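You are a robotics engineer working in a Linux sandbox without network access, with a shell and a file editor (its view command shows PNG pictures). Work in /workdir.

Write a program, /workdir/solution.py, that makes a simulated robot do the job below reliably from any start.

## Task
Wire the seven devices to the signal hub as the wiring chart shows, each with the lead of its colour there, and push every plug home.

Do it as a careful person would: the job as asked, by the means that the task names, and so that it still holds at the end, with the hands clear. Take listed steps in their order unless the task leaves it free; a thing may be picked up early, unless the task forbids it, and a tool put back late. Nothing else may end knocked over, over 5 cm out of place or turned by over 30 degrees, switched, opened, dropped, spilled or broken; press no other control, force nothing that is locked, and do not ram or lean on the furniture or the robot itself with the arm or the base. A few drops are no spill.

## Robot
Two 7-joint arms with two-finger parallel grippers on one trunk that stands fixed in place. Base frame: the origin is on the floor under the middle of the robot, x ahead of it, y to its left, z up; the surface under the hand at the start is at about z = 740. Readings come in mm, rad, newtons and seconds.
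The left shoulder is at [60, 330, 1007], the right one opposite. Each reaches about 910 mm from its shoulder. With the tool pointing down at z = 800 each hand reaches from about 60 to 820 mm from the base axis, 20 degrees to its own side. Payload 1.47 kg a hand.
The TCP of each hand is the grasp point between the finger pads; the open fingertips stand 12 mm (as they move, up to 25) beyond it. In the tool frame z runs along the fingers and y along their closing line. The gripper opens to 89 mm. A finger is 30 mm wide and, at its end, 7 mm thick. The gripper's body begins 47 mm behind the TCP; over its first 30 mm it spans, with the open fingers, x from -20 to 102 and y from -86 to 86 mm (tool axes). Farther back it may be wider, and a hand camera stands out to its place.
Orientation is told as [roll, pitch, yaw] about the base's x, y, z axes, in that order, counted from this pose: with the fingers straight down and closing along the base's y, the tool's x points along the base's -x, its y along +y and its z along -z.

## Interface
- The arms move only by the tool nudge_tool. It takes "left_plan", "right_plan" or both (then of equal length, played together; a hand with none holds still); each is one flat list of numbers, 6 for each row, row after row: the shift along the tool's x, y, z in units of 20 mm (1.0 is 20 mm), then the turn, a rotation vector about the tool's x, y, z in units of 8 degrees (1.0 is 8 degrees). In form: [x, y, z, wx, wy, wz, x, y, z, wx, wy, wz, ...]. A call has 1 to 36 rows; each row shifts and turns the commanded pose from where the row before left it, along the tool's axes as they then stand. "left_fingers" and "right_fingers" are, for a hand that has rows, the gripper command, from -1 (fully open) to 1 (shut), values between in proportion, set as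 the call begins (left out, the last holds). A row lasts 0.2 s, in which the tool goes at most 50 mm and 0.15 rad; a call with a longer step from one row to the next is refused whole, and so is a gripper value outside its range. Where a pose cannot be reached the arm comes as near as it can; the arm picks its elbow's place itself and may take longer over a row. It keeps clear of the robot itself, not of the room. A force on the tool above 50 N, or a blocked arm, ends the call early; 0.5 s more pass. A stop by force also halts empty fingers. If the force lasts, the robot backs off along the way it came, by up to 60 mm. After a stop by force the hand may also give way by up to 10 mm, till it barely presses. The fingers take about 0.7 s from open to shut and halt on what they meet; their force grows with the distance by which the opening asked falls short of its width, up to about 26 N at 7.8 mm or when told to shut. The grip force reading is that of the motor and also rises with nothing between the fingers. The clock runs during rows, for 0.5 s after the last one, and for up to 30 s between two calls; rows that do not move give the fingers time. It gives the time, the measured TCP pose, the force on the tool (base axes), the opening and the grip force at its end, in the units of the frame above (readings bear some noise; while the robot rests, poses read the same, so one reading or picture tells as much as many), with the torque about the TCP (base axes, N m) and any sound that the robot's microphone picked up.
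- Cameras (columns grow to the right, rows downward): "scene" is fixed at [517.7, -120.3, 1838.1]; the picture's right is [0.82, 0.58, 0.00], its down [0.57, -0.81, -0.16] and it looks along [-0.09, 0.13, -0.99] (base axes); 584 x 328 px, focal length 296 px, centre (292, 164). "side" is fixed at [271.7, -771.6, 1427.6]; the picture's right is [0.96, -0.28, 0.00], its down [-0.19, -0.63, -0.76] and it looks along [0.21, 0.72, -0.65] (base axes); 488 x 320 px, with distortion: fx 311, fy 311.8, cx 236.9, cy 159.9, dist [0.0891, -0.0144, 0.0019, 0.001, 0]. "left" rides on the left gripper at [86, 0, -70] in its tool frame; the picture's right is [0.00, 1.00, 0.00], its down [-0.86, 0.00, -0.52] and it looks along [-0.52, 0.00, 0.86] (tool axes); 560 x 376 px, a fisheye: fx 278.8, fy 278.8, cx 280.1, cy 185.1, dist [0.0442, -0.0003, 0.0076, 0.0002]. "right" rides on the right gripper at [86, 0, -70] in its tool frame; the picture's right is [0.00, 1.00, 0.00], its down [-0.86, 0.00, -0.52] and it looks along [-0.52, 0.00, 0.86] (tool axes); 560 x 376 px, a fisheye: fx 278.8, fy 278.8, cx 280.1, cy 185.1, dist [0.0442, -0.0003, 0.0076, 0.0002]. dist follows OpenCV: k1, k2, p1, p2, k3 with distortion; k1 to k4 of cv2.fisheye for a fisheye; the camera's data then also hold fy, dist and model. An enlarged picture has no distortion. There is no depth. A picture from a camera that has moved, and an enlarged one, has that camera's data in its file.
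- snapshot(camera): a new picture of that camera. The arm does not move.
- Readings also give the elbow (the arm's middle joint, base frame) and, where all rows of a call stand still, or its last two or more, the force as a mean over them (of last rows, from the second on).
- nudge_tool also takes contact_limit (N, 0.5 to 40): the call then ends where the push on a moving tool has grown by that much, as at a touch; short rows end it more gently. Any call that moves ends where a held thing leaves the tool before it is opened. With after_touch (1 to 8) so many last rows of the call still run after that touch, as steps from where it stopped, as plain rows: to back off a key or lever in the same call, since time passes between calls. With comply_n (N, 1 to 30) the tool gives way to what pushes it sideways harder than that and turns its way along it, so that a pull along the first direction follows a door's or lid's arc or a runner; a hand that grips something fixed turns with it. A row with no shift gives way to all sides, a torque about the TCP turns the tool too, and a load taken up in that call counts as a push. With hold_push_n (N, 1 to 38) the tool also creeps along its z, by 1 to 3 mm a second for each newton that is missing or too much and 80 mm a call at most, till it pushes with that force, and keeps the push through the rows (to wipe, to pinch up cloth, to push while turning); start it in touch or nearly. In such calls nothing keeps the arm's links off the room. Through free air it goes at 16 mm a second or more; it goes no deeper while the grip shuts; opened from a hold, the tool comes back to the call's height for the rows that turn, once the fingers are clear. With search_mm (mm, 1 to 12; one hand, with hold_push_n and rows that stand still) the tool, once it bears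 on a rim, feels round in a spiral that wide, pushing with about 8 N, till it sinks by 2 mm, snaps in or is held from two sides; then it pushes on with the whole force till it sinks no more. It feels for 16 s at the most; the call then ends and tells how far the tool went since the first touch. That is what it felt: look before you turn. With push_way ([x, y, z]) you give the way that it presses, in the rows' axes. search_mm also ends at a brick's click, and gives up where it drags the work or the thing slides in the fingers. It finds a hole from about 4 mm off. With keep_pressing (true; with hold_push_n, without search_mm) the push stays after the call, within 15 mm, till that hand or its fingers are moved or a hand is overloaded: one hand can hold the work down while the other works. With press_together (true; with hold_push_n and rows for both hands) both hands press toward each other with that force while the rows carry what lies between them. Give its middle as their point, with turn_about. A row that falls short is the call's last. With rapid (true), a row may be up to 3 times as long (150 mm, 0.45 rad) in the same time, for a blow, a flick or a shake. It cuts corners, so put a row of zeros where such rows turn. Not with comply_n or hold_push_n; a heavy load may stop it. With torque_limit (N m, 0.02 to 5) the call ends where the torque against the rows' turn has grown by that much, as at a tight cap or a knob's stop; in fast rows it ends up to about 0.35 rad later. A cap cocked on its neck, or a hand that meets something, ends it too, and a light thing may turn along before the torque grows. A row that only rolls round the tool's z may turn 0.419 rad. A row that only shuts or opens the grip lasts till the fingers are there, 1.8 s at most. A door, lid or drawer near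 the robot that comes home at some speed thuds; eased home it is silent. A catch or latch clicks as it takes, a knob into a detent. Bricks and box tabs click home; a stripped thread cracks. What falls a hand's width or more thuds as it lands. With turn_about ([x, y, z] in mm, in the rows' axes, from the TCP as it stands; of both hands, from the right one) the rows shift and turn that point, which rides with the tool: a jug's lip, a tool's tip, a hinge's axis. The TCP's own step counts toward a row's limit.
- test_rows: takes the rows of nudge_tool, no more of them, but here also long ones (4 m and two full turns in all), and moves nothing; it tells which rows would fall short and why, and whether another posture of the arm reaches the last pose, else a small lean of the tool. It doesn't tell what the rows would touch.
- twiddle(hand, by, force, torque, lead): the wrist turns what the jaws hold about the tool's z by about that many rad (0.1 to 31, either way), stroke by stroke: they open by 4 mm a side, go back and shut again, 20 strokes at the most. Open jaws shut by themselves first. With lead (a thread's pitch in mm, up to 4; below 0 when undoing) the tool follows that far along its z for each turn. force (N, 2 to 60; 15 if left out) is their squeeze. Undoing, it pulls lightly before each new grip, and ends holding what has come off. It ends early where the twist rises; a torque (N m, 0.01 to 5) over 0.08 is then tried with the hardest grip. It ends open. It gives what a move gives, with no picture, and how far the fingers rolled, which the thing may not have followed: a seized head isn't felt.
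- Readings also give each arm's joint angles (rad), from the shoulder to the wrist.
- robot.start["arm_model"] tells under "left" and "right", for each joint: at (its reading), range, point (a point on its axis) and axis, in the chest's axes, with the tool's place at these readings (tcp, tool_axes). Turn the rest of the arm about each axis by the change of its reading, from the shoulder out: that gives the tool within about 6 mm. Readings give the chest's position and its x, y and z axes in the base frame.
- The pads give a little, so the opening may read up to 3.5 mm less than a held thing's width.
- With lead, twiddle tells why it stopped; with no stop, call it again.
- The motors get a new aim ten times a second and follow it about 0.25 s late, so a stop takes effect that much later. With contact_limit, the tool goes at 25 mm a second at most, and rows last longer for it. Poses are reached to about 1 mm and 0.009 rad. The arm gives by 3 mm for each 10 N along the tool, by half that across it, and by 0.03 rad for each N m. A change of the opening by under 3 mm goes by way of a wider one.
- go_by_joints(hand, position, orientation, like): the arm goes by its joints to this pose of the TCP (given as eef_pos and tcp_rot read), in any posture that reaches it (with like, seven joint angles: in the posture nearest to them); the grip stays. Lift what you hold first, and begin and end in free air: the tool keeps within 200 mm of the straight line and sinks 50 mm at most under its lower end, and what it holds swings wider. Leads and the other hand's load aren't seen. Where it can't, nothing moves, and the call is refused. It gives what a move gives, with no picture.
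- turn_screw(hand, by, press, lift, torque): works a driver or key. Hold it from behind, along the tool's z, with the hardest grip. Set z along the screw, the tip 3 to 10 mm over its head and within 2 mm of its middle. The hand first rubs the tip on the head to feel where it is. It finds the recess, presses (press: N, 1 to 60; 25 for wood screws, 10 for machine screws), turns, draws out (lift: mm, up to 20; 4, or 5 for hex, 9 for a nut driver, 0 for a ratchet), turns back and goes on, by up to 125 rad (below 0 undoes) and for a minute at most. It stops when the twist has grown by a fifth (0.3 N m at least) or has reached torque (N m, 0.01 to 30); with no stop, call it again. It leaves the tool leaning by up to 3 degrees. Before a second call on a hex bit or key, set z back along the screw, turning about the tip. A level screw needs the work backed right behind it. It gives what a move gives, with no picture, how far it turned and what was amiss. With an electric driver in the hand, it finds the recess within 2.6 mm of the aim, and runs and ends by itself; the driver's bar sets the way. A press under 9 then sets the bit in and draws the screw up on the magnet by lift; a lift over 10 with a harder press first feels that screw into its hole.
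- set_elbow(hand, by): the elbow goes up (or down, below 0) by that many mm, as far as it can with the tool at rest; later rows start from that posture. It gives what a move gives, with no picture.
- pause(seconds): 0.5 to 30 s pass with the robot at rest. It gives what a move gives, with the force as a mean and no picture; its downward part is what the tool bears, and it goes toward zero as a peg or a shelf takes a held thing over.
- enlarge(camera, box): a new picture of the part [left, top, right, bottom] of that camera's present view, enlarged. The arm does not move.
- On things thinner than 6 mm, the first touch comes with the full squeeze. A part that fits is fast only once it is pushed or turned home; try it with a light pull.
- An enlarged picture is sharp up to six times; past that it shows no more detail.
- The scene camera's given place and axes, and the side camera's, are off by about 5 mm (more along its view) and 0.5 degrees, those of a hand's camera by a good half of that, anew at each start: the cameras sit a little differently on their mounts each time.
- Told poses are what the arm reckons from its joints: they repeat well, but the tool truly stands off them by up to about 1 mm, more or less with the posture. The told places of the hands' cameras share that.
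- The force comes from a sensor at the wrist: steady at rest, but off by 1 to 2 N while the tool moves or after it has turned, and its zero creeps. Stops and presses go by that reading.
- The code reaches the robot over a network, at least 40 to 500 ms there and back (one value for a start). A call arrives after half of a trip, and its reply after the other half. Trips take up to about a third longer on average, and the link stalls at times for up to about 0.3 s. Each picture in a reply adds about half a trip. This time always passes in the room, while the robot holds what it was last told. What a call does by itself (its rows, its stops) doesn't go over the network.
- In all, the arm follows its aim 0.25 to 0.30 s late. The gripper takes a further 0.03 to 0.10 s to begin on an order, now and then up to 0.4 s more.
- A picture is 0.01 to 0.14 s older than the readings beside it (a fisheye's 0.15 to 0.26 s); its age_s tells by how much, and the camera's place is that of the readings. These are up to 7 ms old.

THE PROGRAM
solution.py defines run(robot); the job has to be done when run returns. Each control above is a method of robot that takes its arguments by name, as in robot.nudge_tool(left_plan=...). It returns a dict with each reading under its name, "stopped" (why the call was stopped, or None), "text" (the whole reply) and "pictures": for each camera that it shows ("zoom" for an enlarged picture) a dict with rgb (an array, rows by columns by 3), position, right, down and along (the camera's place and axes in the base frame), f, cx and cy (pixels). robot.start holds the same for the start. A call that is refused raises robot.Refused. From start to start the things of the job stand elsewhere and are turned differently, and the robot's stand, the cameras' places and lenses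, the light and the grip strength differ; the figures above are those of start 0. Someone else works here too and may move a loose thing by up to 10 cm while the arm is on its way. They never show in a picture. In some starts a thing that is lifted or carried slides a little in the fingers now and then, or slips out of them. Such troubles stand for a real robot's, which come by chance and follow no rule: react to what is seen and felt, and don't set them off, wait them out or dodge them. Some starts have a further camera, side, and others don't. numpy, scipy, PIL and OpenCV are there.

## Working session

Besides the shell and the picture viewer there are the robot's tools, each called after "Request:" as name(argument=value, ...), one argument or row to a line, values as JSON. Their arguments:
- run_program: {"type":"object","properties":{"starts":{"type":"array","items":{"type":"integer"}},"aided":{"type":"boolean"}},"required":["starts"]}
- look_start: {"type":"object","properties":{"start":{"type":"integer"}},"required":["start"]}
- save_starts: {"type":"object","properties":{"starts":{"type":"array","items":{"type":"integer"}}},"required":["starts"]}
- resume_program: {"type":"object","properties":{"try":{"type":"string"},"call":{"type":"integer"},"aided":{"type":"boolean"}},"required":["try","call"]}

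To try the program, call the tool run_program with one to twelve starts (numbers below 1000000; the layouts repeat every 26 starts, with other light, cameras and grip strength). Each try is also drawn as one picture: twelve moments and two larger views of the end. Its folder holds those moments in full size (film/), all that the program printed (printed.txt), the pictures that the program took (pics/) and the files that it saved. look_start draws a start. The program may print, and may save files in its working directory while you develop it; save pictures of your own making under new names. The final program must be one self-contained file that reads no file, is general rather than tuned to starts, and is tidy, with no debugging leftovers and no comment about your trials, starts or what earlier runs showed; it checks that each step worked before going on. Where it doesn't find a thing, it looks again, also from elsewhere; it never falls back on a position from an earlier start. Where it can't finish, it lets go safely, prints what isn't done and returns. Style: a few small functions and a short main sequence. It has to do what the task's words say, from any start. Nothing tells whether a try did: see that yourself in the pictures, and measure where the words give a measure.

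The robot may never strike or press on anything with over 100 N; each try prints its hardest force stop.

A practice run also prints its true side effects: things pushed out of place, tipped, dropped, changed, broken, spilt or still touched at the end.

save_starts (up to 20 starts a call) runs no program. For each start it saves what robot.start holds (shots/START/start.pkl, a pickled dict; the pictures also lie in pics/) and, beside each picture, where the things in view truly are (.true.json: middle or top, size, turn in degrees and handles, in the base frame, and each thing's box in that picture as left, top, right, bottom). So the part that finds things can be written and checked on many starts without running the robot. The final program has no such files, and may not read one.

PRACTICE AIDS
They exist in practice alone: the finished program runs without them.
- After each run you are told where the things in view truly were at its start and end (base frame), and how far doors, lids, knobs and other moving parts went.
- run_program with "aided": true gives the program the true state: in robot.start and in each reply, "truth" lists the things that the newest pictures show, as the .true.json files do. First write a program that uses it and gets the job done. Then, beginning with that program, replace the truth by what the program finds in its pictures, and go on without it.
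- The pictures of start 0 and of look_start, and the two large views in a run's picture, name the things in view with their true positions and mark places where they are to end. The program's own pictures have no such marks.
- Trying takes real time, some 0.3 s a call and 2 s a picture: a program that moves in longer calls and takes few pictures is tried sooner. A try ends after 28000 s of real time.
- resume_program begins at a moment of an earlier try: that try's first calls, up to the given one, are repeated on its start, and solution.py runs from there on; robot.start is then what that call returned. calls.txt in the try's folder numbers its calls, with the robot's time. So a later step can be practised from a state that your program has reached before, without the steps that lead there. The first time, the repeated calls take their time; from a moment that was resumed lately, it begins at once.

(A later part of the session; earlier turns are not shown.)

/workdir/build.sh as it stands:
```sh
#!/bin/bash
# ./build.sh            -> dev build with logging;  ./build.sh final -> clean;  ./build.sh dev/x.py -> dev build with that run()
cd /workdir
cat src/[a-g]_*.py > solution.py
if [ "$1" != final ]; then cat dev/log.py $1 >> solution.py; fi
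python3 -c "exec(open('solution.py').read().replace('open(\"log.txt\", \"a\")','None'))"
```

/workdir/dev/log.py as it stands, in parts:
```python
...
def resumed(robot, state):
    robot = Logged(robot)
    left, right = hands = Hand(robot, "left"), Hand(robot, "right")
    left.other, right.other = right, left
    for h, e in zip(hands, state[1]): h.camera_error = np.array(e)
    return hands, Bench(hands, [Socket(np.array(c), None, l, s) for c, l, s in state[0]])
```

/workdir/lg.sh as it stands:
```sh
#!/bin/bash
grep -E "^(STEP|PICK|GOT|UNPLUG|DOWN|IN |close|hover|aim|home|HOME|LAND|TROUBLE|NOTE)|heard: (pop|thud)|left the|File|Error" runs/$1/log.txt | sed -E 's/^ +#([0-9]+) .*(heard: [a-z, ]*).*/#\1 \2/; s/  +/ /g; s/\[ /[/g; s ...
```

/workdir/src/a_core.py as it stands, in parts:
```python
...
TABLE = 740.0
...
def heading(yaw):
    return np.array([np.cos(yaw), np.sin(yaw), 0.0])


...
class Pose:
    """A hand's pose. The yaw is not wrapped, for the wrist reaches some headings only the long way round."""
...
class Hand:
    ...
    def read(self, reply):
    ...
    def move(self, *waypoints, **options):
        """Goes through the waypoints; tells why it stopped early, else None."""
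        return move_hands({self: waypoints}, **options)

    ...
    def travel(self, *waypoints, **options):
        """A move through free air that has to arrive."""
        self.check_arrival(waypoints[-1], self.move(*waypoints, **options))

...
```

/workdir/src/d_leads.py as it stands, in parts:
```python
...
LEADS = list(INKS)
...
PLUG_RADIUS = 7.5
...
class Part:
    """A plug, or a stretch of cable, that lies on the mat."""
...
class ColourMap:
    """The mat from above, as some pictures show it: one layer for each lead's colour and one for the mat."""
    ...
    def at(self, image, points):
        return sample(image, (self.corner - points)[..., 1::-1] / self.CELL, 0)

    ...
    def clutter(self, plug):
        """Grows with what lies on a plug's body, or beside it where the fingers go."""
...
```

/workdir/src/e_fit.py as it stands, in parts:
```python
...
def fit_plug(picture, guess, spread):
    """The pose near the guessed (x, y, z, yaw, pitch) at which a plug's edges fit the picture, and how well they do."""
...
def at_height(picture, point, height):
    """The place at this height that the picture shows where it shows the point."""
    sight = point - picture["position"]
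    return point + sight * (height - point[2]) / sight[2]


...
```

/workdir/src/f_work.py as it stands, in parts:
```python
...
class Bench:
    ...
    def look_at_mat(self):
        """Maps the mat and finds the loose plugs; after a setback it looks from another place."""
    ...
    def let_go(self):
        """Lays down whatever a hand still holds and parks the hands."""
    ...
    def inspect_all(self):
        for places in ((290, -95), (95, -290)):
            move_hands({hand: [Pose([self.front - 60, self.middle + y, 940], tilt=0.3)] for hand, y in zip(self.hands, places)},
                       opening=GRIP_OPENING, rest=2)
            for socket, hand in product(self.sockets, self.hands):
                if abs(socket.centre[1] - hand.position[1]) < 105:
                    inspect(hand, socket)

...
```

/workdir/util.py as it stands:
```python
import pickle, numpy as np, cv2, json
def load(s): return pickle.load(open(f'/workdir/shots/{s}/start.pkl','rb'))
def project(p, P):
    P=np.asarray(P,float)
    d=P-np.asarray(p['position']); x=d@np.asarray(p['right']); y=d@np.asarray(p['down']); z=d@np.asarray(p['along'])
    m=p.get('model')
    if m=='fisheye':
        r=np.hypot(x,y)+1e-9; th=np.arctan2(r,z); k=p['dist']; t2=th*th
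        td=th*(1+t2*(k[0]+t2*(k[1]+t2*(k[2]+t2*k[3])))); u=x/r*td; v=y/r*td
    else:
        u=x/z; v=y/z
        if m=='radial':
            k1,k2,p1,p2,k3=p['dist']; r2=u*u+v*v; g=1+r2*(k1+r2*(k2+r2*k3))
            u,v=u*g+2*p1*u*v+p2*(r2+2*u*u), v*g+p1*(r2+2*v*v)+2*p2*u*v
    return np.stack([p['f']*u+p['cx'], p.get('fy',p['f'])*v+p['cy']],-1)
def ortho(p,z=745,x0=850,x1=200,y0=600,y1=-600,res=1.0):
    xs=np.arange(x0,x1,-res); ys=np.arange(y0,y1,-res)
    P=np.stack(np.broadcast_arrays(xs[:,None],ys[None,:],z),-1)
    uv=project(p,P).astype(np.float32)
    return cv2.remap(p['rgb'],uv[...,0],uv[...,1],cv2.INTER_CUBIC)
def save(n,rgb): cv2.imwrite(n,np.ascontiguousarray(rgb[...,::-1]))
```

View /workdir/view/b.png

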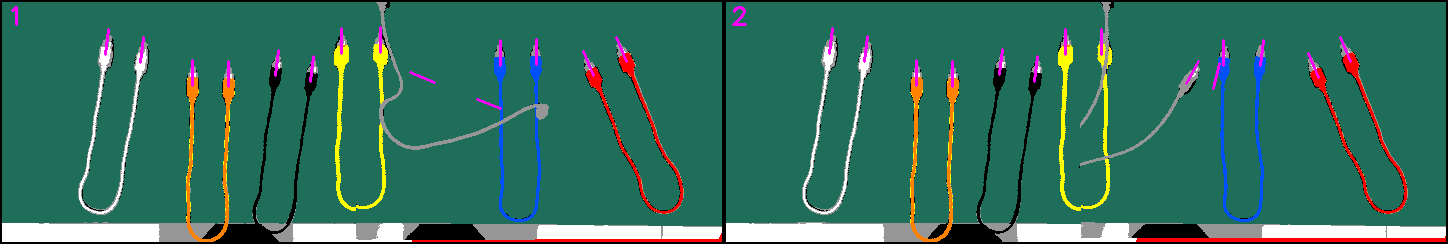

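View /workdir/view/a.png

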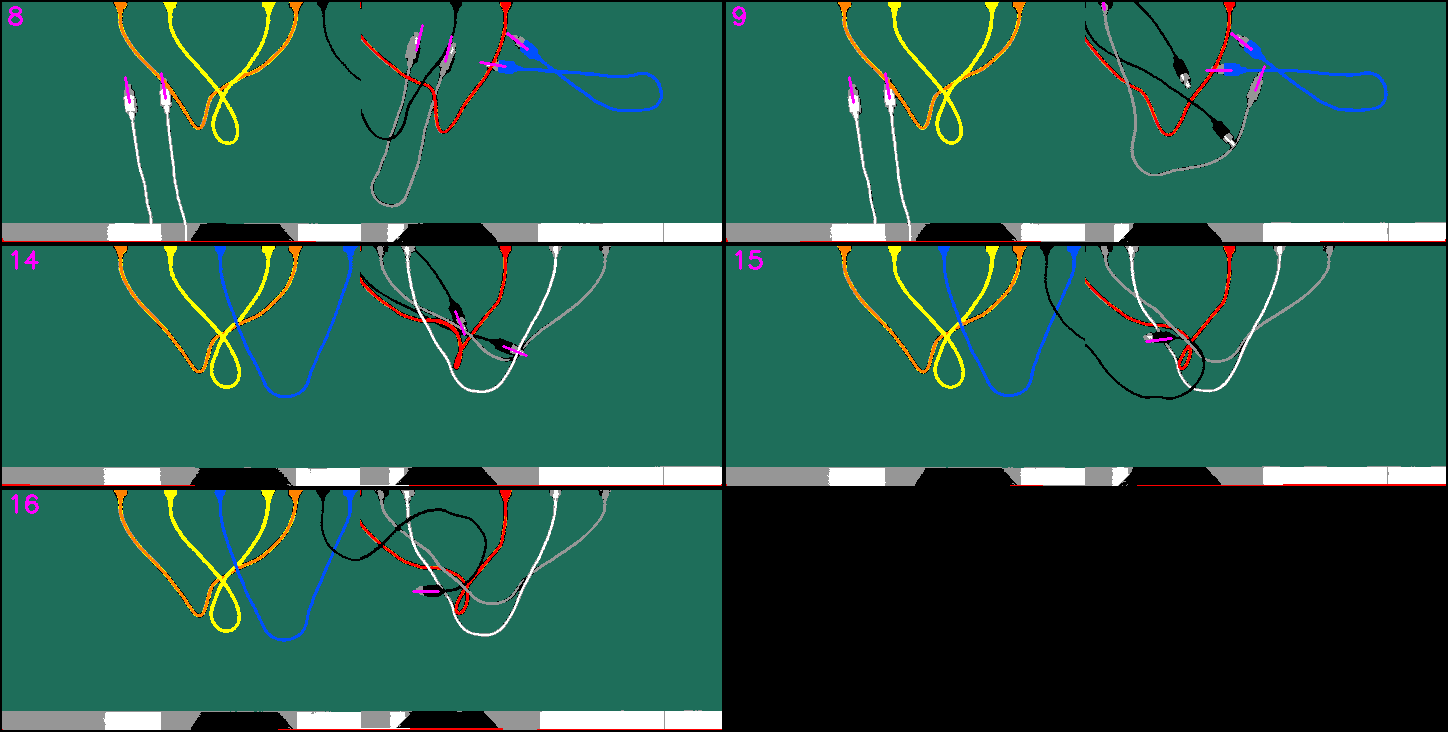

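```bash
cd /workdir && grep -nE "^ +#(17[5-9]|18[0-9]) " runs/019_start35/log.txt | cut -c1-230; ls runs/019_start35/*.pkl | grep -E "hover(1[78]|2[12])"; cat newfit.py; python3 newfit.py 019_start35/hover18*; ls runs/018_start30/hover*
```

```text
264:   #175 t320 r rows4 {} at [590.3, -226.1, 886.3] [0.0, -0.183, 0.0] F[0.0, 0.0, -0.2] op25.8 J[-1.02, 1.03, 1.56, 1.98, -1.22, 1.24, -2.19]  
267:   #176 t322 l rows8 {'left_fingers': 0.42, 'right_fingers': 0.42} at [432.1, 154.4, 1069.6] [0.002, -0.002, 0.002] F[-0.4, 0.5, 0.4] op25.8 J[1.33, -0.33, -0.75, 1.98, -0.23, 1.41, -2.5]  
268:   #176 t322 r rows8 {'left_fingers': 0.42, 'right_fingers': 0.42} at [432.2, -314.2, 1069.8] [-0.002, 0.004, 0.0] F[-0.1, 0.5, -0.2] op25.8 J[-1.53, 1.0, 2.2, 2.03, -0.76, 1.78, -2.36]  
269:   #177 enlarge {'camera': 'left', 'box': [72, 0, 302, 230]} 
270:   #178 enlarge {'camera': 'left', 'box': [257, 0, 487, 230]} 
271:   #179 enlarge {'camera': 'right', 'box': [73, 0, 303, 229]} 
272:   #180 enlarge {'camera': 'right', 'box': [258, 0, 488, 229]} 
276:   #181 t327 l rows9 {} at [400.4, 450.3, 1099.2] [0.0, -0.002, 0.002] F[-0.7, 0.3, 0.5] op25.8 J[1.0, -0.79, -0.86, 2.0, -0.57, 1.7, -2.9]  
277:   #181 t327 r rows9 {} at [512.8, -199.9, 841.8] [0.0, -0.173, -0.26] F[-0.2, 0.1, 0.1] op25.8 J[-1.07, 0.89, 1.53, 2.25, -1.22, 1.1, -1.76]  
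278:   #182 enlarge {'camera': 'right', 'box': [188, 78, 373, 263]} 
280:   #183 t329 r rows3 {} at [523.9, -203.4, 795.8] [-0.002, -0.181, -0.353] F[0.2, 0.2, -0.1] op25.8 J[-0.97, 0.93, 1.38, 2.22, -1.32, 1.04, -1.62]  
281:   #184 t332 r rows9 {'contact_limit': 4} at [524.3, -203.3, 769.4] [0.004, -0.174, -0.352] F[0.1, -0.3, 0.0] op25.8 J[-0.93, 0.96, 1.3, 2.22, -1.38, 1.0, -1.6]  
282:   #185 t333 r rows2 {'right_fingers': 1.0} at [524.1, -203.1, 769.3] [0.004, -0.175, -0.361] F[0.1, -0.1, 0.1] op14.8 J[-0.93, 0.96, 1.3, 2.21, -1.38, 1.01, -1.59]  
284:   #186 t339 r rows27 {} at [434.1, -202.6, 1320.5] [-0.005, -1.0, 0.007] F[-0.2, -0.4, -0.9] op14.8 J[-1.56, 0.91, 2.76, 2.04, -1.24, 1.5, -2.09]  ['heard: pop, pop']
286:   #187 t343 r rows15 {} at [487.5, -350.5, 1318.6] [0.007, -0.995, -0.003] F[-0.3, -0.7, -0.7] op14.8 J[-1.63, 1.17, 2.63, 2.02, -1.33, 1.46, -2.39]  
287:   #188 t348 r rows18 {} at [385.8, -319.7, 1000.0] [0.0, -0.4, -0.002] F[-0.2, -0.3, -0.2] op15.2 J[-1.81, 1.47, 2.37, 2.66, -1.13, 1.58, -2.19]  
288:   #189 t351 r rows11 {} at [536.6, -119.8, 894.4] [-0.004, -0.171, -0.004] F[-0.7, -0.3, -0.2] op15.2 J[-0.83, 1.02, 1.62, 2.02, -1.22, 1.32, -1.94]  
runs/019_start35/hover182.pkl
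runs/019_start35/hover22.pkl
runs/019_start35/hover222.pkl
import glob,re,sys,time
exec(open('/workdir/old/src_018/a_core.py').read()); exec(open('/workdir/old/src_018/b_row.py').read())
import pickle
PLUG_TIP, PLUG_PIN = 30.4, 9.4
P=dict(eps=0.02,s1=1.3,s2=0.25,prior=0.004,floor=-1.0, coarse=0.8)

def plug_edges():
    """Points on a plug's edges, as (place along it, place across it, tangent along, tangent across, way it faces, how far round it shows, round)."""
    corners = np.outer(1j ** np.arange(4), [7.5 + 5j, 5 + 7.5j]).ravel()
    edges = []
    for before, corner, after in zip(np.roll(corners, 1), corners, np.roll(corners, -1)):
        side = after - corner
        edges += [(a, corner, 1, 0, -1j*((corner-before)/abs(corner-before)+side/abs(side)), -0.38, 0) for a in (-7, 0, 7)]
        for share in ((0.2, 0.5, 0.8) if abs(side) > 5 else (0.5,)):
            edges += [(a, corner + share * side, 0, side/abs(side), -1j * side, seen, 0) for a, seen in ((-11, -1), (11, 0))]
    for s in (-1, 1):
        edges += [(a, s * (7.07 + 0.17 * a), 1, 0.17 * s, 1, -1, 1) for a in (-20, -18, -16)]
        edges += [(a, s * r, 1, 0, 1, -1, 1) for a, r in ((19, 7), (29.5, 4))]
        for a, radius, turns in ((-21, 3.5, (0.3, 0.9)), (PLUG_TIP - PLUG_PIN, 7, (0.7, 0.9, 1.1, 1.3)), (PLUG_TIP, 4, (0.1, 0.3, 0.5, 0.7, 0.9, 1.1))):
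            edges += [(a, 1j * radius * np.exp(1j * s * t), 0, np.exp(1j * s * t), 1, -1, 1) for t in turns]
    return np.array(edges).T

def edge_field(rgb):
    image = np.log(blur(rgb, P['s1']) + 15)
    gy, gx = np.gradient(image, axis=(0, 1))
    field = ((gx + 1j * gy) ** 2).sum(2)
    return field / (abs(field) + P['eps'] ** 2)

def outline(picture, poses):
    along, across, forward, sideways, facing, limit, smooth = plug_edges()
    axes = pose_axes(poses[:, 3], poses[:, 4])
    view = np.einsum("ni,nij->nj", picture["position"] - poses[:, :3], axes) @ [[0], [1], [1j]]
    roll = np.where(smooth.real > 0, view / 1j / abs(view), np.exp(1j * poses[:, 5:]))
    def pixels(a, c):
        points = np.stack(np.broadcast_arrays(a.real, (c * roll).real, (c * roll).imag), -1)
        return project(picture, poses[:, None, :3] + points @ axes.swapaxes(1, 2))
    places = pixels(along, across)
    tangents = (pixels(along + 0.1 * forward, across + 0.1 * sideways) - places) @ [1, 1j]
    shown = np.cos(np.angle(facing * roll / view)) >= limit.real
    scale = picture['f'] / np.linalg.norm(picture['position'] - poses[:, :3], axis=1)[:,None]
    return places, -(tangents / abs(tangents)) ** 2, shown * abs(tangents) / scale / 0.1

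def fit_plug(picture, guesses, spread):
    field = edge_field(picture["rgb"]); field = np.dstack([field.real, field.imag]).astype(np.float32)
    scale = picture["f"] / np.linalg.norm(guesses[0][:3] - picture["position"])
    fields = blur(field, P['coarse'] * scale), blur(field, P['s2'] * scale)
    def agreement(poses, field, guess):
        places, normals, shown = outline(picture, poses)
        fit = np.maximum((sample(field, places) @ [1, -1j] * normals).real, P['floor'])
        return (fit * shown).sum(1) / 70 - P['prior'] * (((poses - guess) / spread) ** 2).sum(1)
    fits = []
    for guess in guesses:
        rough, _ = maximise(lambda poses: agreement(poses, fields[0], guess), guess, spread, tries=1000, rounds=6)
        fits.append(maximise(lambda poses: agreement(poses, fields[1], guess), rough, np.array(spread) / 4))
    return fits

def run_one(f):
    pic, old, guess = pickle.load(open(f,'rb'))
    kind=re.search(r'(hover|aim|home)\d',f)[1]
    spread={'hover':[4,4,0.7,0.12,0.07,0.2],'aim':[5,0.6,2,0.015,0.12,0.05],'home':[3,1.5,0.5,0.02,0.02,0.3]}[kind]
    G=[np.r_[guess[:3],guess[3]+t,guess[4],r] for t in ((0,np.pi) if kind=='hover' else (0,)) for r in (0,np.pi/4)]
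    fits=fit_plug(pic,G,spread)
    return f,old,guess,fits
def draw(c,pose,name,w=260,h=360):
    im=c['rgb'].copy(); uv,_,sh=outline(c,pose[None]); uv=uv[0][sh[0]>0]
    for u in uv: cv2.circle(im,tuple((u+.5).astype(int).tolist()),1,(255,0,255),-1)
    m=(uv.mean(0)+.5).astype(int); m=np.clip(m,[w//2,h//2],[im.shape[1]-w//2,im.shape[0]-h//2])
    im=im[m[1]-h//2:m[1]+h//2,m[0]-w//2:m[0]+w//2].copy(); cv2.putText(im,name,(3,14),0,0.45,(255,255,255),1); return im
def sheet(ims,cols=6):
    from util import save
    while len(ims)%cols: ims.append(ims[0]*0)
    save('view/a.png',np.vstack([np.hstack(ims[i:i+cols]) for i in range(0,len(ims),cols)]))
def files(pats): return [f for a in pats for f in sorted(glob.glob('runs/'+a+'.pkl'),key=lambda f:(f.split('/')[1],int(re.findall(r'\d+',f)[-1])))]
np.set_printoptions(suppress=True,precision=1,linewidth=200)
if __name__=='__main__':
    ims=[]; t=time.time()
    for f in files(sys.argv[1:]):
        f,old,guess,fits=run_one(f); pose,s=max(fits,key=lambda x:x[1]); n=f[5:-4].replace('start','')
        print(n,pose[:3]-guess[:3],np.degrees(pose[3:]-np.r_[guess[3:],0]),np.round([x[1] for x in fits],2).tolist())
        ims.append(draw(pickle.load(open(f,'rb'))[0],pose,n+' %.2f'%s))
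    print(time.time()-t); sheet(ims)
019_35/hover182 [-1.8  2.1  0.1] [ 2.2  0.4 -0.3] [0.49, 0.42, 0.28, 0.21]
0.45932841300964355
runs/018_start30/hover102.pkl
runs/018_start30/hover123.pkl
runs/018_start30/hover142.pkl
runs/018_start30/hover164.pkl
runs/018_start30/hover183.pkl
runs/018_start30/hover204.pkl
runs/018_start30/hover22.pkl
runs/018_start30/hover223.pkl
runs/018_start30/hover265.pkl
runs/018_start30/hover284.pkl
runs/018_start30/hover305.pkl
runs/018_start30/hover337.pkl
runs/018_start30/hover370.pkl
runs/018_start30/hover43.pkl
runs/018_start30/hover559.pkl
runs/018_start30/hover62.pkl
runs/018_start30/hover83.pkl
```

View /workdir/view/a.png

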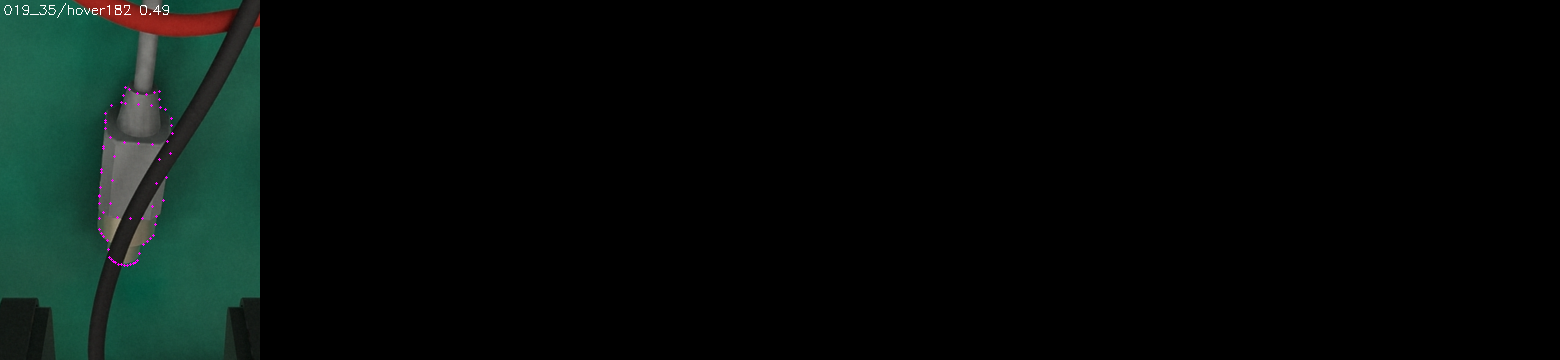

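```bash
cd /workdir && ./lg.sh 018_start30 | cut -c1-260 | head -16; ./lg.sh 018_start32 | cut -c1-260 | head -20; python3 newfit.py '018_start30/hover1[4-9]*' '018_start30/hover2[0-9][0-9]' '018_start30/hover3*' >/dev/null
```

```text
STEP 0#15|l orange [548 227] -15|close 1.56 0.0|hover [546 228.8 747.5] [-16.6 0.4] 0.81|GOT 14.8|LAND [455 301]|aim [1.7 0.7 -1.7] [0.1 -0.5] 0.85|IN 80.0
 1#36|l orange [554 287] 38|close 1.5 0.4|hover [553.8 287.7 747.5] [33.8 0] 0.8|GOT 15.1|aim [2.7 1.1 -3] [0.1 0.6] 0.83|IN 327.0
 2#55|l yellow [522 31] -15|close 1.57 0.0|hover [518.9 32.3 747.4] [-13.8 0.4] 0.83|GOT 15.1|LAND [410 271]|aim [2.2 0.9 -2.9] [0.1 3.5] 0.87|IN 118.0
 3#76|l yellow [393 298] 82|close 1.56 0.0|hover [393.2 296.8 747.6] [78.2 -0.2] 0.82|GOT 15.1|aim [-0.7 0.2 -5.8] [1.2 15.1] 0.75|IN 257.0
 4#95|r blue [494 -244] 7|close 1.58 0.0|hover [492.2 -244.2 747.4] [7.4 -0.2] 0.79|GOT 15.1|LAND [410 91]|aim [3.7 0.3 -2.9] [-0 0] 0.84|IN 4.0
 5#116|l blue [425 41] 7|close 1.52 0.0|hover [421.9 43.2 747.5] [9.8 0.1] 0.75|GOT 14.8|aim [2 0.6 -2.2] [-0.1 0.8] 0.88|IN 187.0
 6#135|r red [552 -370] 0|close 1.6 0.0|hover [549.4 -370.5 747.4] [1.5 -0] 0.86|GOT 15.1|LAND [455 -239]|aim [3.2 0.6 -3] [0.5 4.5] 0.86|IN -33.0
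 7#157|r red [425 -277] -68|close 1.58 0.1|hover [425.2 -274.8 747.4] [-65.6 -0.6] 0.7|GOT 15.7|aim [5.2 0.6 -2.4] [-0.5 0.2] 0.86|IN -247.0
 8#176|r grey [578 -88] 0|close 1.29 0.0|hover [576.2 -87.8 747.4] [-3.8 -0.1] 0.79|GOT 14.8|LAND [455 -299]|aim [2 0.4 -3.5] [0.3 3.5] 0.84|IN -71.0
 9#197|r grey [497 -287] -22|close 1.37 0.0|hover [495 -286.4 747.4] [-24.2 0.1] 0.78|GOT 15.1|aim [4.6 0.6 -2.5] [0.2 0.5] 0.82|IN -385.0
 10#216|l white [551 376] 0|close 1.45 0.0|hover [550.5 376.1 747.6] [-2.8 0.2] 0.79|GOT 14.8|LAND [410 -19]|aim [1.6 0.8 -3] [0.1 2.6] 0.82|IN -108.0
 11#237|UNPLUG r white -108.0|#247 heard: pop|LAND [440 -329]|aim [3.5 0.6 -2.8] [-0 3.1] 0.83|IN -108.0
 12#258|r white [471 -299] -7|close 1.5 0.4|hover [468.2 -298.4 748] [-6.7 0.6] 0.72|GOT 14.8|aim [3.2 0.4 -1.8] [0.3 1] 0.65|IN -316.0
 13#277|l black [558 131] -22|close 1.43 0.1|hover [553.5 131.1 747.9] [-18 0.1] 0.72|GOT 15.1|#288 heard: pop, pop|LAND [410 -79]|aim [0.5 0.8 -0.8] [-0.3 1.2] 0.79|IN 42.0
 14#298|r black [462 -38] 0|close 1.51 0.6|hover [462.1 -35.7 747] [3.4 -0.2] 0.77|TROUBLE the fingers find no room
 15#309|UNPLUG l black 42.0|#319 heard: pop|LAND [410 -99]|aim [2.3 0.7 -4] [-0.3 -1.8] 0.85|IN 42.0
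TROUBLE the left hand did not arrive (out of reach)|TROUBLE the left hand did not arrive (out of reach)
 0#41|r grey [564 -139] 7|close 1.16 0.6|hover [570.2 -137.2 747.5] [-173 0.8] 0.53|GOT 15.2|LAND [430 -250]|aim [0 0.7 -0.6] [-0.8 -0.3] 0.54|aim [-1.3 0.8 -0] [0.3 -0] 0.59|TROUBLE the grey plug does not go in|DOWN [430 -60]
 1#74|l orange [538 262] 0|close 1.6 0.0|hover [534.2 263.6 747.5] [0.5 0.8] 0.83|GOT 14.8|LAND [415 360]|aim [0.6 -0 -2.8] [-0.1 2.2] 0.86|IN 131.0
 2#95|l orange [456 373] 45|close 1.59 0.6|hover [455.4 373.3 747.7] [46.5 -0] 0.56|GOT 17.6|aim [-4.6 0.6 0.8] [-0 1.9] 0.78|IN 379.0
 3#114|l yellow [502 -17] -22|close 1.6 0.0|hover [502.7 -16.8 747.6] [-23 1.2] 0.83|GOT 15.2|LAND [415 390]|aim [2.7 0 -2.4] [-0.5 1.1] 0.88|IN 170.0
 4#135|l yellow [548 377] 7|close 1.47 0.4|hover [552.6 377.2 747.5] [2.1 1.5] 0.69|GOT 15.2|aim [-1.2 0.2 -3] [0.7 -2] 0.76|IN 308.0
 5#154|l black [500 128] 0|close 1.54 0.0|hover [497.3 130 747.2] [-3 0.5] 0.77|GOT 14.8|LAND [415 -130]|aim [3 0.4 -2] [-0.1 0.9] 0.89|IN 93.0
 6#175|r black [454 -137] -45|close 1.58 0.4|hover [453.4 -136.5 747.2] [-44.8 -0.1] 0.8|GOT 15.2|aim [5.5 0.6 -2.7] [-0.2 0.7] 0.75|IN -127.0
 7#194|r blue [551 -197] -7|close 1.6 0.0|hover [549 -196.6 747.3] [-8.6 0.1] 0.77|GOT 14.8|LAND [415 140]|aim [2.7 0.8 -3.9] [-0.2 3.5] 0.86|IN 54.0
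 8#215|l blue [472 130] 38|close 1.56 0.0|hover [470 130.5 747.5] [34.8 0.7] 0.74|GOT 15.2|aim [2.1 0.4 -4.1] [0 12.3] 0.83|IN 237.0
 9#234|r red [576 -338] 7|close 1.53 0.0|hover [574.6 -338.6 747.5] [4.9 0.2] 0.86|GOT 15.2|LAND [505 -190]|aim [3.9 0.4 -2.9] [-0.5 3] 0.88|IN 16.0
 10#255|r red [516 -167] -7|close 1.58 0.1|hover [515.5 -166.3 747.4] [-6.3 -0.1] 0.84|GOT 15.2|aim [4.5 0.8 -3] [-0.4 1.2] 0.84|IN -196.0
 11#274|r grey [473 -256] -45|close 1.35 0.0|hover [470.2 -253.1 747.4] [-46.5 -0.3] 0.73|GOT 15.2|LAND [415 -250]|aim [4.5 0.6 -2] [-0.4 1.3] 0.84|IN -20.0
 12#295|UNPLUG r grey -20.0|#305 heard: pop|LAND [490 -250]|aim [-1.6 0.4 -1] [-0.1 3.8] 0.85|IN -20.0
 13#316|UNPLUG r grey -20.0|#326 heard: pop|LAND [415 -220]|aim [-1.4 0.6 -0.8] [-0.4 4.1] 0.87|IN -20.0
 14#337|l grey [382 -181] 150|close 1.25 0.2|hover [382.2 -182 747.8] [153.3 0.3] 0.76|GOT 15.2|DOWN [415 -250]
 15#352|UNPLUG r grey -20.0|#362 heard: pop|LAND [505 -250]|aim [0.4 0.6 -0.3] [-0.3 4.8] 0.88|IN -20.0
 16#373|r grey [479 -256] -15|close 1.15 0.3|hover [478.4 -255.2 747.8] [166.5 -0.2] 0.62|TROUBLE the fingers find no room
 17#384|UNPLUG r grey -20.0|#394 heard: pop|LAND [415 -250]|aim [-0.4 0.7 -0.4] [-0.2 -0.9] 0.84|IN -20.0
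 18#405|r grey [392 -244] -105|close 1.22 0.0|hover [392.5 -240.1 747.3] [-104.4 1.2] 0.52|GOT 15.2|aim [2.9 0.3 -3.6] [-0.7 -2] 0.8|IN -338.0
```

View /workdir/view/a.png

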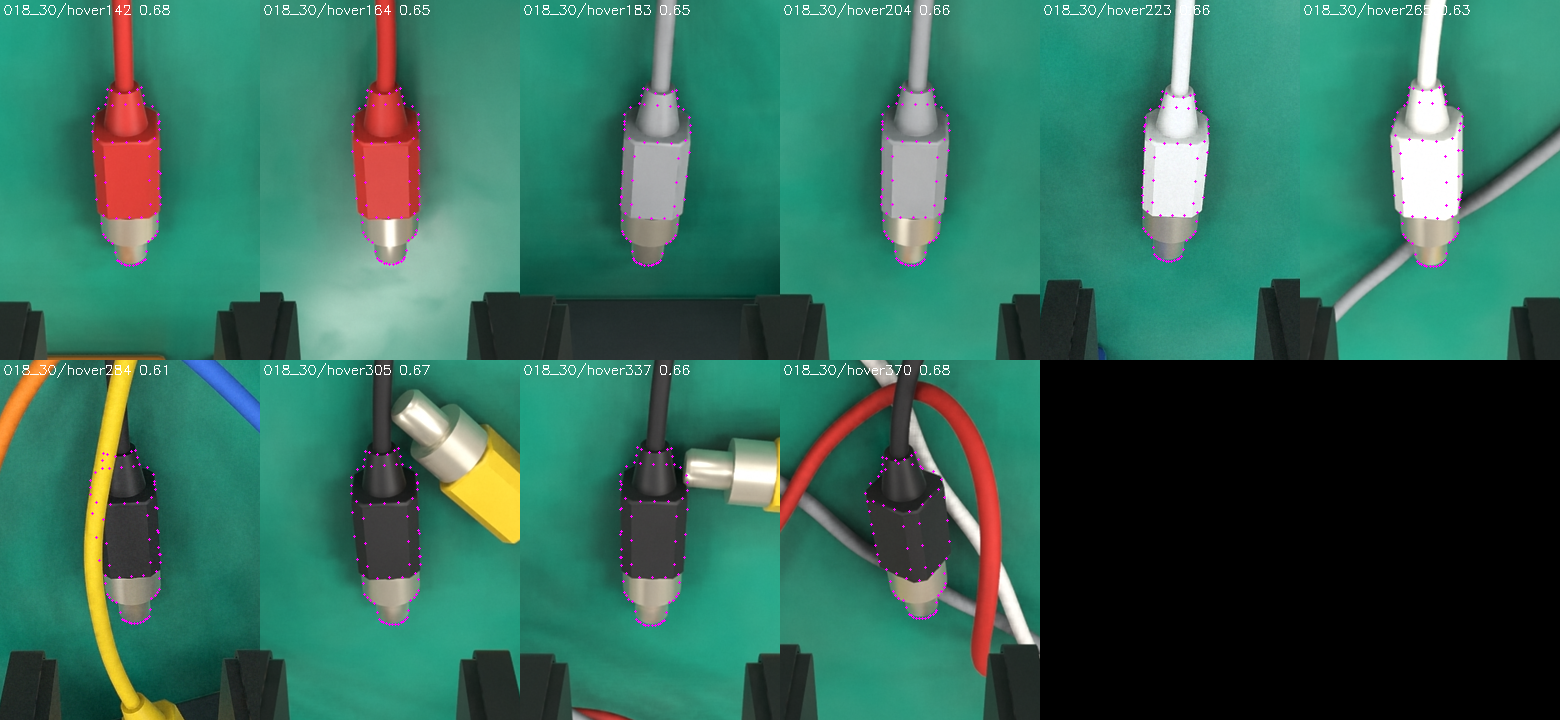

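```bash
cd /workdir && cat > t16.py <<'E'
import glob,pickle,re,sys
exec(''.join(open(f).read() for f in sorted(glob.glob('src/[a-g]_*.py'))))
from util import save
from multiprocessing import Pool
np.set_printoptions(suppress=True,precision=2,linewidth=200)
def one(f):
    pic,pose,guess=pickle.load(open(f,'rb'))
    if '019' not in f:
        pose,fit=max((fit_plug(pic,g,[5,5,.7,.12,.12]) for g in (np.r_[guess[:4],0],np.r_[guess[:3]+8*heading(guess[3]),guess[3]+np.pi,0])),key=lambda x:x[1])
    return f,pose
if __name__=='__main__':
    fs=[f for f in sorted(glob.glob('runs/01[2-9]*/hover*.pkl'))]
    print(len(fs))
    with Pool(4) as p: out=p.map(one,fs)
    pickle.dump(out,open('hoverposes.pkl','wb'))
E
nproc; time python3 t16.py
```

```text
2
193multiprocessing.pool.RemoteTraceback: 
"""
Traceback (most recent call last):
ValueError: invalid literal for int() with base 10: 'blue'

The above exception was the direct cause of the following exception:

Traceback (most recent call last):
  File "/workdir/t16.py", line 9, in one
    pose,fit=max((fit_plug(pic,g,[5,5,.7,.12,.12]) for g in (np.r_[guess[:4],0],np.r_[guess[:3]+8*heading(guess[3]),guess[3]+np.pi,0])),key=lambda x:x[1])
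                                                             ~~~~~^^^^^^^^^^^^^
ValueError: unknown special directive
"""

The above exception was the direct cause of the following exception:

Traceback (most recent call last):
  File "/workdir/t16.py", line 14, in <module>
    with Pool(4) as p: out=p.map(one,fs)
                           ~~~~~^^^^^^^^
ValueError: unknown special directive

real	0m59.011s
user	1m53.319s
sys	0m2.946s
```

```bash
cd /workdir && ls -d runs/01[2-9]* | tr '\n' ' '; sed -i "s/runs\/01\[2-9\]\*/runs\/01[4-9]*/" t16.py && python3 - <<'E'
import glob,pickle
import collections
c=collections.Counter()
for f in sorted(glob.glob('/workdir/runs/01[2-9]*/hover*.pkl')):
    pic,pose,guess=pickle.load(open(f,'rb')); c[f.split('/')[3][:3],type(guess).__name__]+=1
print(c)
E
```

```text
runs/012_start2 runs/012_start4 runs/013_start2 runs/013_start4 runs/014_start4 runs/015_start13 runs/015_start16 runs/015_start19 runs/015_start22 runs/015_start6 runs/015_start7 runs/016_start16 runs/017_start16 runs/017_start2 runs/018_start27 runs/018_start29 runs/018_start30 runs/018_start31 runs/018_start32 runs/018_start33 runs/019_start34 runs/019_start35 Counter({('018', 'ndarray'): 113, ('017', 'ndarray'): 34, ('019', 'ndarray'): 31, ('013', 'str'): 15})
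```

```bash
cd /workdir && time python3 t16.py && cat > t17.py <<'E'
import glob,pickle,re,sys
exec(''.join(open(f).read() for f in sorted(glob.glob('src/[a-g]_*.py'))))
from util import save
np.set_printoptions(suppress=True,precision=2,linewidth=200)
rows=[]
for f,pose in pickle.load(open('hoverposes.pkl','rb')):
    pic=pickle.load(open(f,'rb'))[0]
    pitch=np.clip(pose[4],-.3,.15); c=at_height(pic,pose[:3],TABLE+PLUG_RADIUS+15*abs(pitch))
    m=ColourMap([pic],c[:2]+66,(132,132))
    def share(along,across):
        a,s=np.meshgrid(np.linspace(*along,20),np.outer([1,-1],np.linspace(*across,12)))
        p=c+a[...,None]*heading(pose[3])+s[...,None]*heading(pose[3]+np.pi/2)
        return np.array([m.at(l,p).mean() for l in m.layers])
    k=share((-9,9),(0,5))[:7].argmax()
    z=share((-12,8),(0,13)); z[k]=0
    rows.append((z[:7].sum(),f,LEADS[k],z[:7],m.clutter(Part(LEADS[k],c,pose[3],0)),pose))
rows.sort(key=lambda r:-r[0])
for r in rows[:48]: print(round(r[0],2),r[1][5:-4].replace('start','').replace('hover',''),r[2],{LEADS[i][:3]:round(float(v),2) for i,v in enumerate(r[3]) if v>.015},round(r[4],1))
ims=[]
for r in rows[:36]:
    pic=pickle.load(open(r[1],'rb'))[0]; u=project(pic,r[5][:3]).astype(int); w,h=170,220
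    u=np.clip(u,[w//2,h//2],[pic['rgb'].shape[1]-w//2,pic['rgb'].shape[0]-h//2])
    im=pic['rgb'][u[1]-h//2:u[1]+h//2,u[0]-w//2:u[0]+w//2].copy(); cv2.putText(im,'%.2f '%r[0]+r[1][7:-4].replace('start','').replace('hover',''),(2,12),0,.42,(255,0,255),1); ims.append(im)
save('view/a.png',np.vstack([np.hstack(ims[i:i+9]) for i in range(0,36,9)]))
E
python3 t17.py
```

```text
178
0.4 017_2/356 white {'ora': 0.04, 'bla': 0.1, 'gre': 0.26} 2.0
0.35 019_35/285 white {'gre': 0.34} 1.1
0.35 018_29/33 white {'bla': 0.02, 'gre': 0.33} 2.7
0.3 018_33/514 black {'gre': 0.05, 'whi': 0.25} 2.9
0.28 018_31/352 white {'bla': 0.02, 'gre': 0.26} 1.2
0.25 018_32/102 orange {'bla': 0.08, 'gre': 0.17} 0.8
0.25 018_30/559 yellow {'ora': 0.03, 'bla': 0.07, 'gre': 0.15} 3.4
0.24 018_27/405 white {'bla': 0.05, 'gre': 0.19} 1.0
0.24 019_35/43 orange {'gre': 0.23} 1.3
0.23 019_35/182 grey {'bla': 0.22} 1.3
0.2 017_16/308 white {'bla': 0.05, 'gre': 0.15} 1.5
0.2 018_29/65 orange {'bla': 0.03, 'gre': 0.17} 0.3
0.2 018_29/22 grey {'bla': 0.02, 'whi': 0.17} 2.4
0.19 018_33/464 white {'gre': 0.19} 0.9
0.19 018_33/288 white {'bla': 0.02, 'gre': 0.17} 1.0
0.19 018_27/267 white {'bla': 0.04, 'gre': 0.14} 1.1
0.18 018_30/284 black {'yel': 0.18} 0.4
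0.18 018_33/309 white {'bla': 0.02, 'gre': 0.17} 1.5
0.18 018_27/384 white {'gre': 0.17} 1.7
0.17 018_30/265 white {'gre': 0.16} 1.1
0.16 018_33/433 white {'gre': 0.16} 0.9
0.16 018_33/495 white {'gre': 0.16} 0.8
0.16 018_33/371 white {'gre': 0.16} 0.8
0.15 018_33/402 white {'gre': 0.15} 0.8
0.15 018_32/412 grey {'bla': 0.15} 0.9
0.15 018_27/356 white {'bla': 0.05, 'gre': 0.1} 1.8
0.15 018_33/340 white {'gre': 0.14} 0.8
0.15 018_29/282 white {'gre': 0.14} 0.8
0.14 017_16/267 red {'bla': 0.06, 'gre': 0.08} 0.1
0.14 019_35/321 black {'gre': 0.14} 1.5
0.14 017_16/286 white {'gre': 0.14} 0.6
0.14 019_35/83 yellow {'gre': 0.14} 0.2
0.13 017_16/43 black {'yel': 0.13} 0.0
0.13 018_31/331 white {'gre': 0.13} 1.0
0.13 018_33/254 white {'bla': 0.02, 'gre': 0.11} 1.0
0.13 019_34/322 white {'gre': 0.13} 0.7
0.13 019_34/185 red {'bla': 0.07, 'gre': 0.05} 0.7
0.13 018_29/301 grey {'bla': 0.11, 'whi': 0.02} 1.4
0.13 017_2/378 white {'gre': 0.12} 0.7
0.13 018_32/48 grey {'whi': 0.12} 1.3
0.13 018_32/344 grey {'bla': 0.13} 1.1
0.12 018_32/142 yellow {'ora': 0.12} 0.5
0.12 018_30/223 white {'gre': 0.11} 0.6
0.12 018_29/369 grey {'bla': 0.12} 0.8
0.12 019_35/364 black {'gre': 0.11} 1.0
0.12 017_2/43 black {'gre': 0.08, 'whi': 0.03} 0.9
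0.11 018_31/83 orange {'gre': 0.03, 'whi': 0.06} 0.1
0.11 018_29/244 white {'gre': 0.11} 0.6
real	1m14.270s
user	2m21.614s
sys	0m3.557s
```

View /workdir/view/a.png

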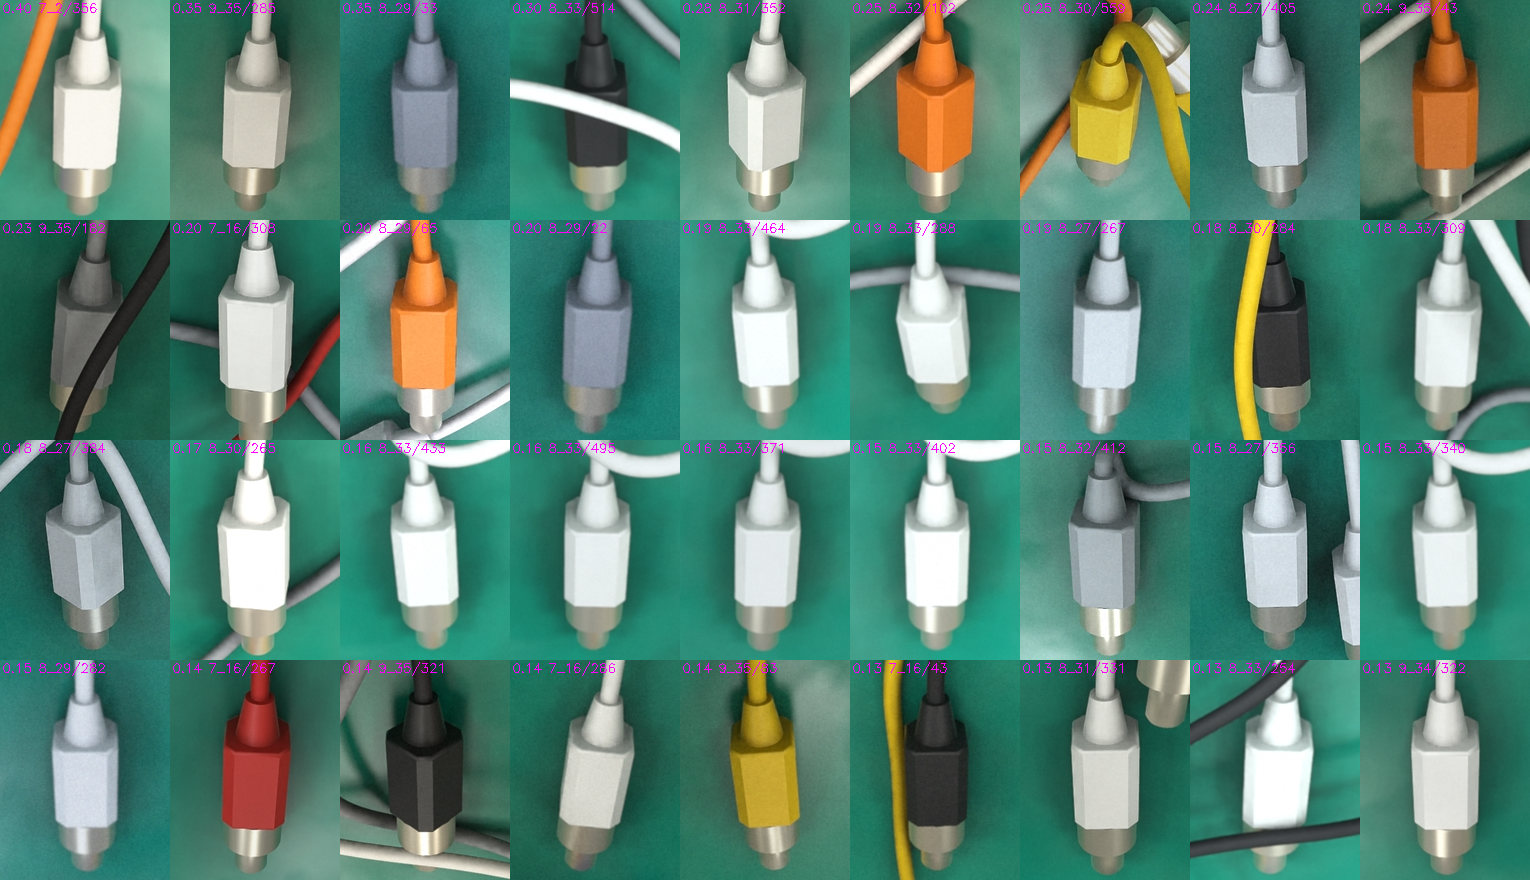

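```bash
cd /workdir && python3 - <<'E'
import pickle
st=pickle.load(open('runs/019_start35/state175.pkl','rb'))
open('dev/tug.py','w').write(f'''
STATE={st!r}
def run(robot):
    hands, b = resumed(robot, STATE)
    h = hands[1]; x, y, _ = h.position
    h.travel(h.pose + 40 * Z, Pose([min(x, b.front - 170), y, 930], tilt=0.3), step=22)
    for z in range(940, 1140, 10):
        h.move(Pose([min(x, b.front - 170), y, z], tilt=0.4), step=5, rest=1)
''')
E
./build.sh dev/tug.py
```

```text
(no output)
```

Request:
resume_program(
  try="019_start35",
  call=185,
)

```text
start 35: the program ran to its end; ended at 366 s after 21 calls; force stops 0; side effects: ww grey b is still touched; ww black lead is still touched; ww black a does not stay where it was left; picture: runs/020_start35/film.png
truly, at the start (base frame, mm): white lead middle [339.0, 220.0, 743.0]; white plug middle [470.0, 270.0, 747.0], turned -81.0 degrees; white plug middle [478.0, 216.0, 748.0], turned -78.0 degrees; orange lead middle [428.0, 170.0, 743.0]; orange plug middle [567.0, 173.0, 747.0], turned -100.0 degrees; orange plug middle [558.0, 120.0, 747.0], turned -100.0 degrees; black lead middle [385.0, 62.0, 743.0]; black plug middle [524.0, 47.0, 747.0], turned -107.0 degrees; black plug middle [508.0, -4.0, 747.0], turned -107.0 degrees; yellow lead middle [417.0, -55.0, 743.0]; yellow plug middle [557.0, -59.0, 747.0], turned -98.0 degrees; yellow plug middle [543.0, -113.0, 747.0], turned -106.0 degrees; grey lead middle [410.0, -142.0, 743.0]; grey plug middle [549.0, -156.0, 747.0], turned -102.0 degrees; grey plug middle [534.0, -208.0, 747.0], turned -111.0 degrees; blue lead middle [398.0, -381.0, 744.0]
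truly, at the end (base frame, mm): white lead middle [339.0, 225.0, 743.0]; white plug middle [470.0, 271.0, 748.0], turned -84.0 degrees; white plug middle [479.0, 217.0, 748.0], turned -85.0 degrees; orange lead middle [504.0, 158.0, 762.0]; orange plug middle [614.0, 31.0, 774.0], turned -90.0 degrees; orange plug middle [614.0, 277.0, 775.0], turned 167.0 degrees; black lead middle [473.0, -201.0, 1014.0]; black plug middle [505.0, -226.0, 958.0], turned 85.0 degrees; black plug middle [460.0, -183.0, 821.0], turned 117.0 degrees; yellow lead middle [492.0, 133.0, 774.0]; yellow plug middle [614.0, 69.0, 774.0], turned -90.0 degrees; yellow plug middle [614.0, 207.0, 775.0], turned 149.0 degrees; grey lead middle [435.0, -207.0, 913.0]; grey plug middle [556.0, -142.0, 750.0], turned 85.0 degrees; grey plug middle [477.0, -203.0, 1111.0], turned -90.0 degrees; blue lead middle [497.0, -434.0, 746.0]
```

```bash
cd /workdir; sed -E 's/J\[[^]]*\]//' runs/020_start35/log.txt | cut -c1-170
```

```text
   #1 t336 r rows9 {} at [466.3, -205.7, 922.4] [0.0, -0.283, 0.0] F[1.3, -0.3, -3.6] op14.8   ['heard: pop']
   #2 t338 r rows5 {} at [458.3, -200.0, 946.7] [-0.003, -0.412, 0.004] F[2.9, 3.3, -4.0] op14.8   
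   #3 t339 r rows3 {} at [461.5, -203.2, 949.0] [-0.004, -0.402, 0.002] F[3.0, 4.1, -4.8] op14.8   
   #4 t340 r rows4 {} at [462.1, -202.1, 959.7] [0.005, -0.4, -0.003] F[5.9, 7.2, -8.0] op14.8   
   #5 t342 r rows4 {} at [461.3, -202.6, 968.0] [0.004, -0.402, -0.004] F[8.3, 10.0, -11.3] op14.8   
   #6 t344 r rows4 {} at [460.8, -206.0, 984.6] [-0.002, -0.394, -0.002] F[-0.1, -0.1, -0.8] op14.8   ['heard: pop']
   #7 t345 r rows3 {} at [462.1, -203.4, 989.9] [-0.002, -0.407, 0.007] F[-0.2, -0.6, -0.9] op14.8   
   #8 t346 r rows4 {} at [461.9, -202.2, 999.5] [0.002, -0.396, -0.004] F[-0.1, -0.4, -0.5] op14.8   
   #9 t348 r rows4 {} at [461.7, -203.9, 1010.4] [0.002, -0.396, -0.004] F[0.0, -0.4, -0.8] op14.8   
   #10 t349 r rows3 {} at [460.5, -202.5, 1019.5] [-0.007, -0.402, 0.009] F[-0.4, 0.1, -0.6] op14.8   
   #11 t351 r rows4 {} at [462.2, -203.8, 1030.3] [0.009, -0.403, -0.005] F[-0.2, -0.2, -0.4] op14.8   
   #12 t352 r rows3 {} at [461.2, -202.0, 1039.9] [-0.005, -0.4, 0.0] F[0.2, -0.3, -0.7] op14.8   
   #13 t354 r rows4 {} at [462.2, -203.2, 1050.1] [0.003, -0.396, 0.005] F[-0.3, -0.2, -0.5] op14.8   
   #14 t355 r rows3 {} at [461.5, -203.4, 1060.3] [-0.003, -0.402, 0.0] F[-0.2, -0.5, -0.7] op14.8   
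   #15 t357 r rows3 {} at [461.1, -203.0, 1069.8] [-0.005, -0.402, 0.0] F[-0.1, -0.4, -0.9] op14.8   
   #16 t358 r rows4 {} at [461.9, -202.9, 1079.5] [0.003, -0.396, -0.003] F[-0.2, -0.3, -0.9] op15.2   
   #17 t360 r rows4 {} at [462.0, -203.3, 1090.3] [0.007, -0.4, -0.003] F[-0.1, -0.4, -1.0] op15.2   
   #18 t361 r rows3 {} at [461.7, -202.9, 1099.8] [-0.003, -0.403, 0.002] F[-0.1, -0.5, -0.8] op15.2   
   #19 t362 r rows4 {} at [461.3, -204.2, 1110.0] [-0.003, -0.403, 0.002] F[-0.4, -0.6, -1.0] op15.2   
   #20 t364 r rows4 {} at [461.9, -202.7, 1120.4] [0.004, -0.396, -0.002] F[-0.4, -0.4, -0.9] op15.2   
   #21 t365 r rows3 {} at [461.6, -202.9, 1129.9] [-0.004, -0.401, 0.0] F[-0.2, -0.6, -0.7] op15.2   
```

```bash
cd /workdir && python3 - <<'E'
import pickle
st=pickle.load(open('runs/019_start35/state175.pkl','rb'))
open('dev/tug.py','w').write(f'''
STATE={st!r}
def run(robot):
    hands, b = resumed(robot, STATE)
    h = hands[1]; x, y, _ = h.position
    h.move(h.pose + 40 * Z, Pose([min(x, b.front - 170), y, 1000], tilt=0.4), step=22, contact_limit=3)
    h.move(rest=3)
    b.let_go()
    b.look_at_mat()
    b.inspect_all()
''')
E
./build.sh dev/tug.py
```

```text
(no output)
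```

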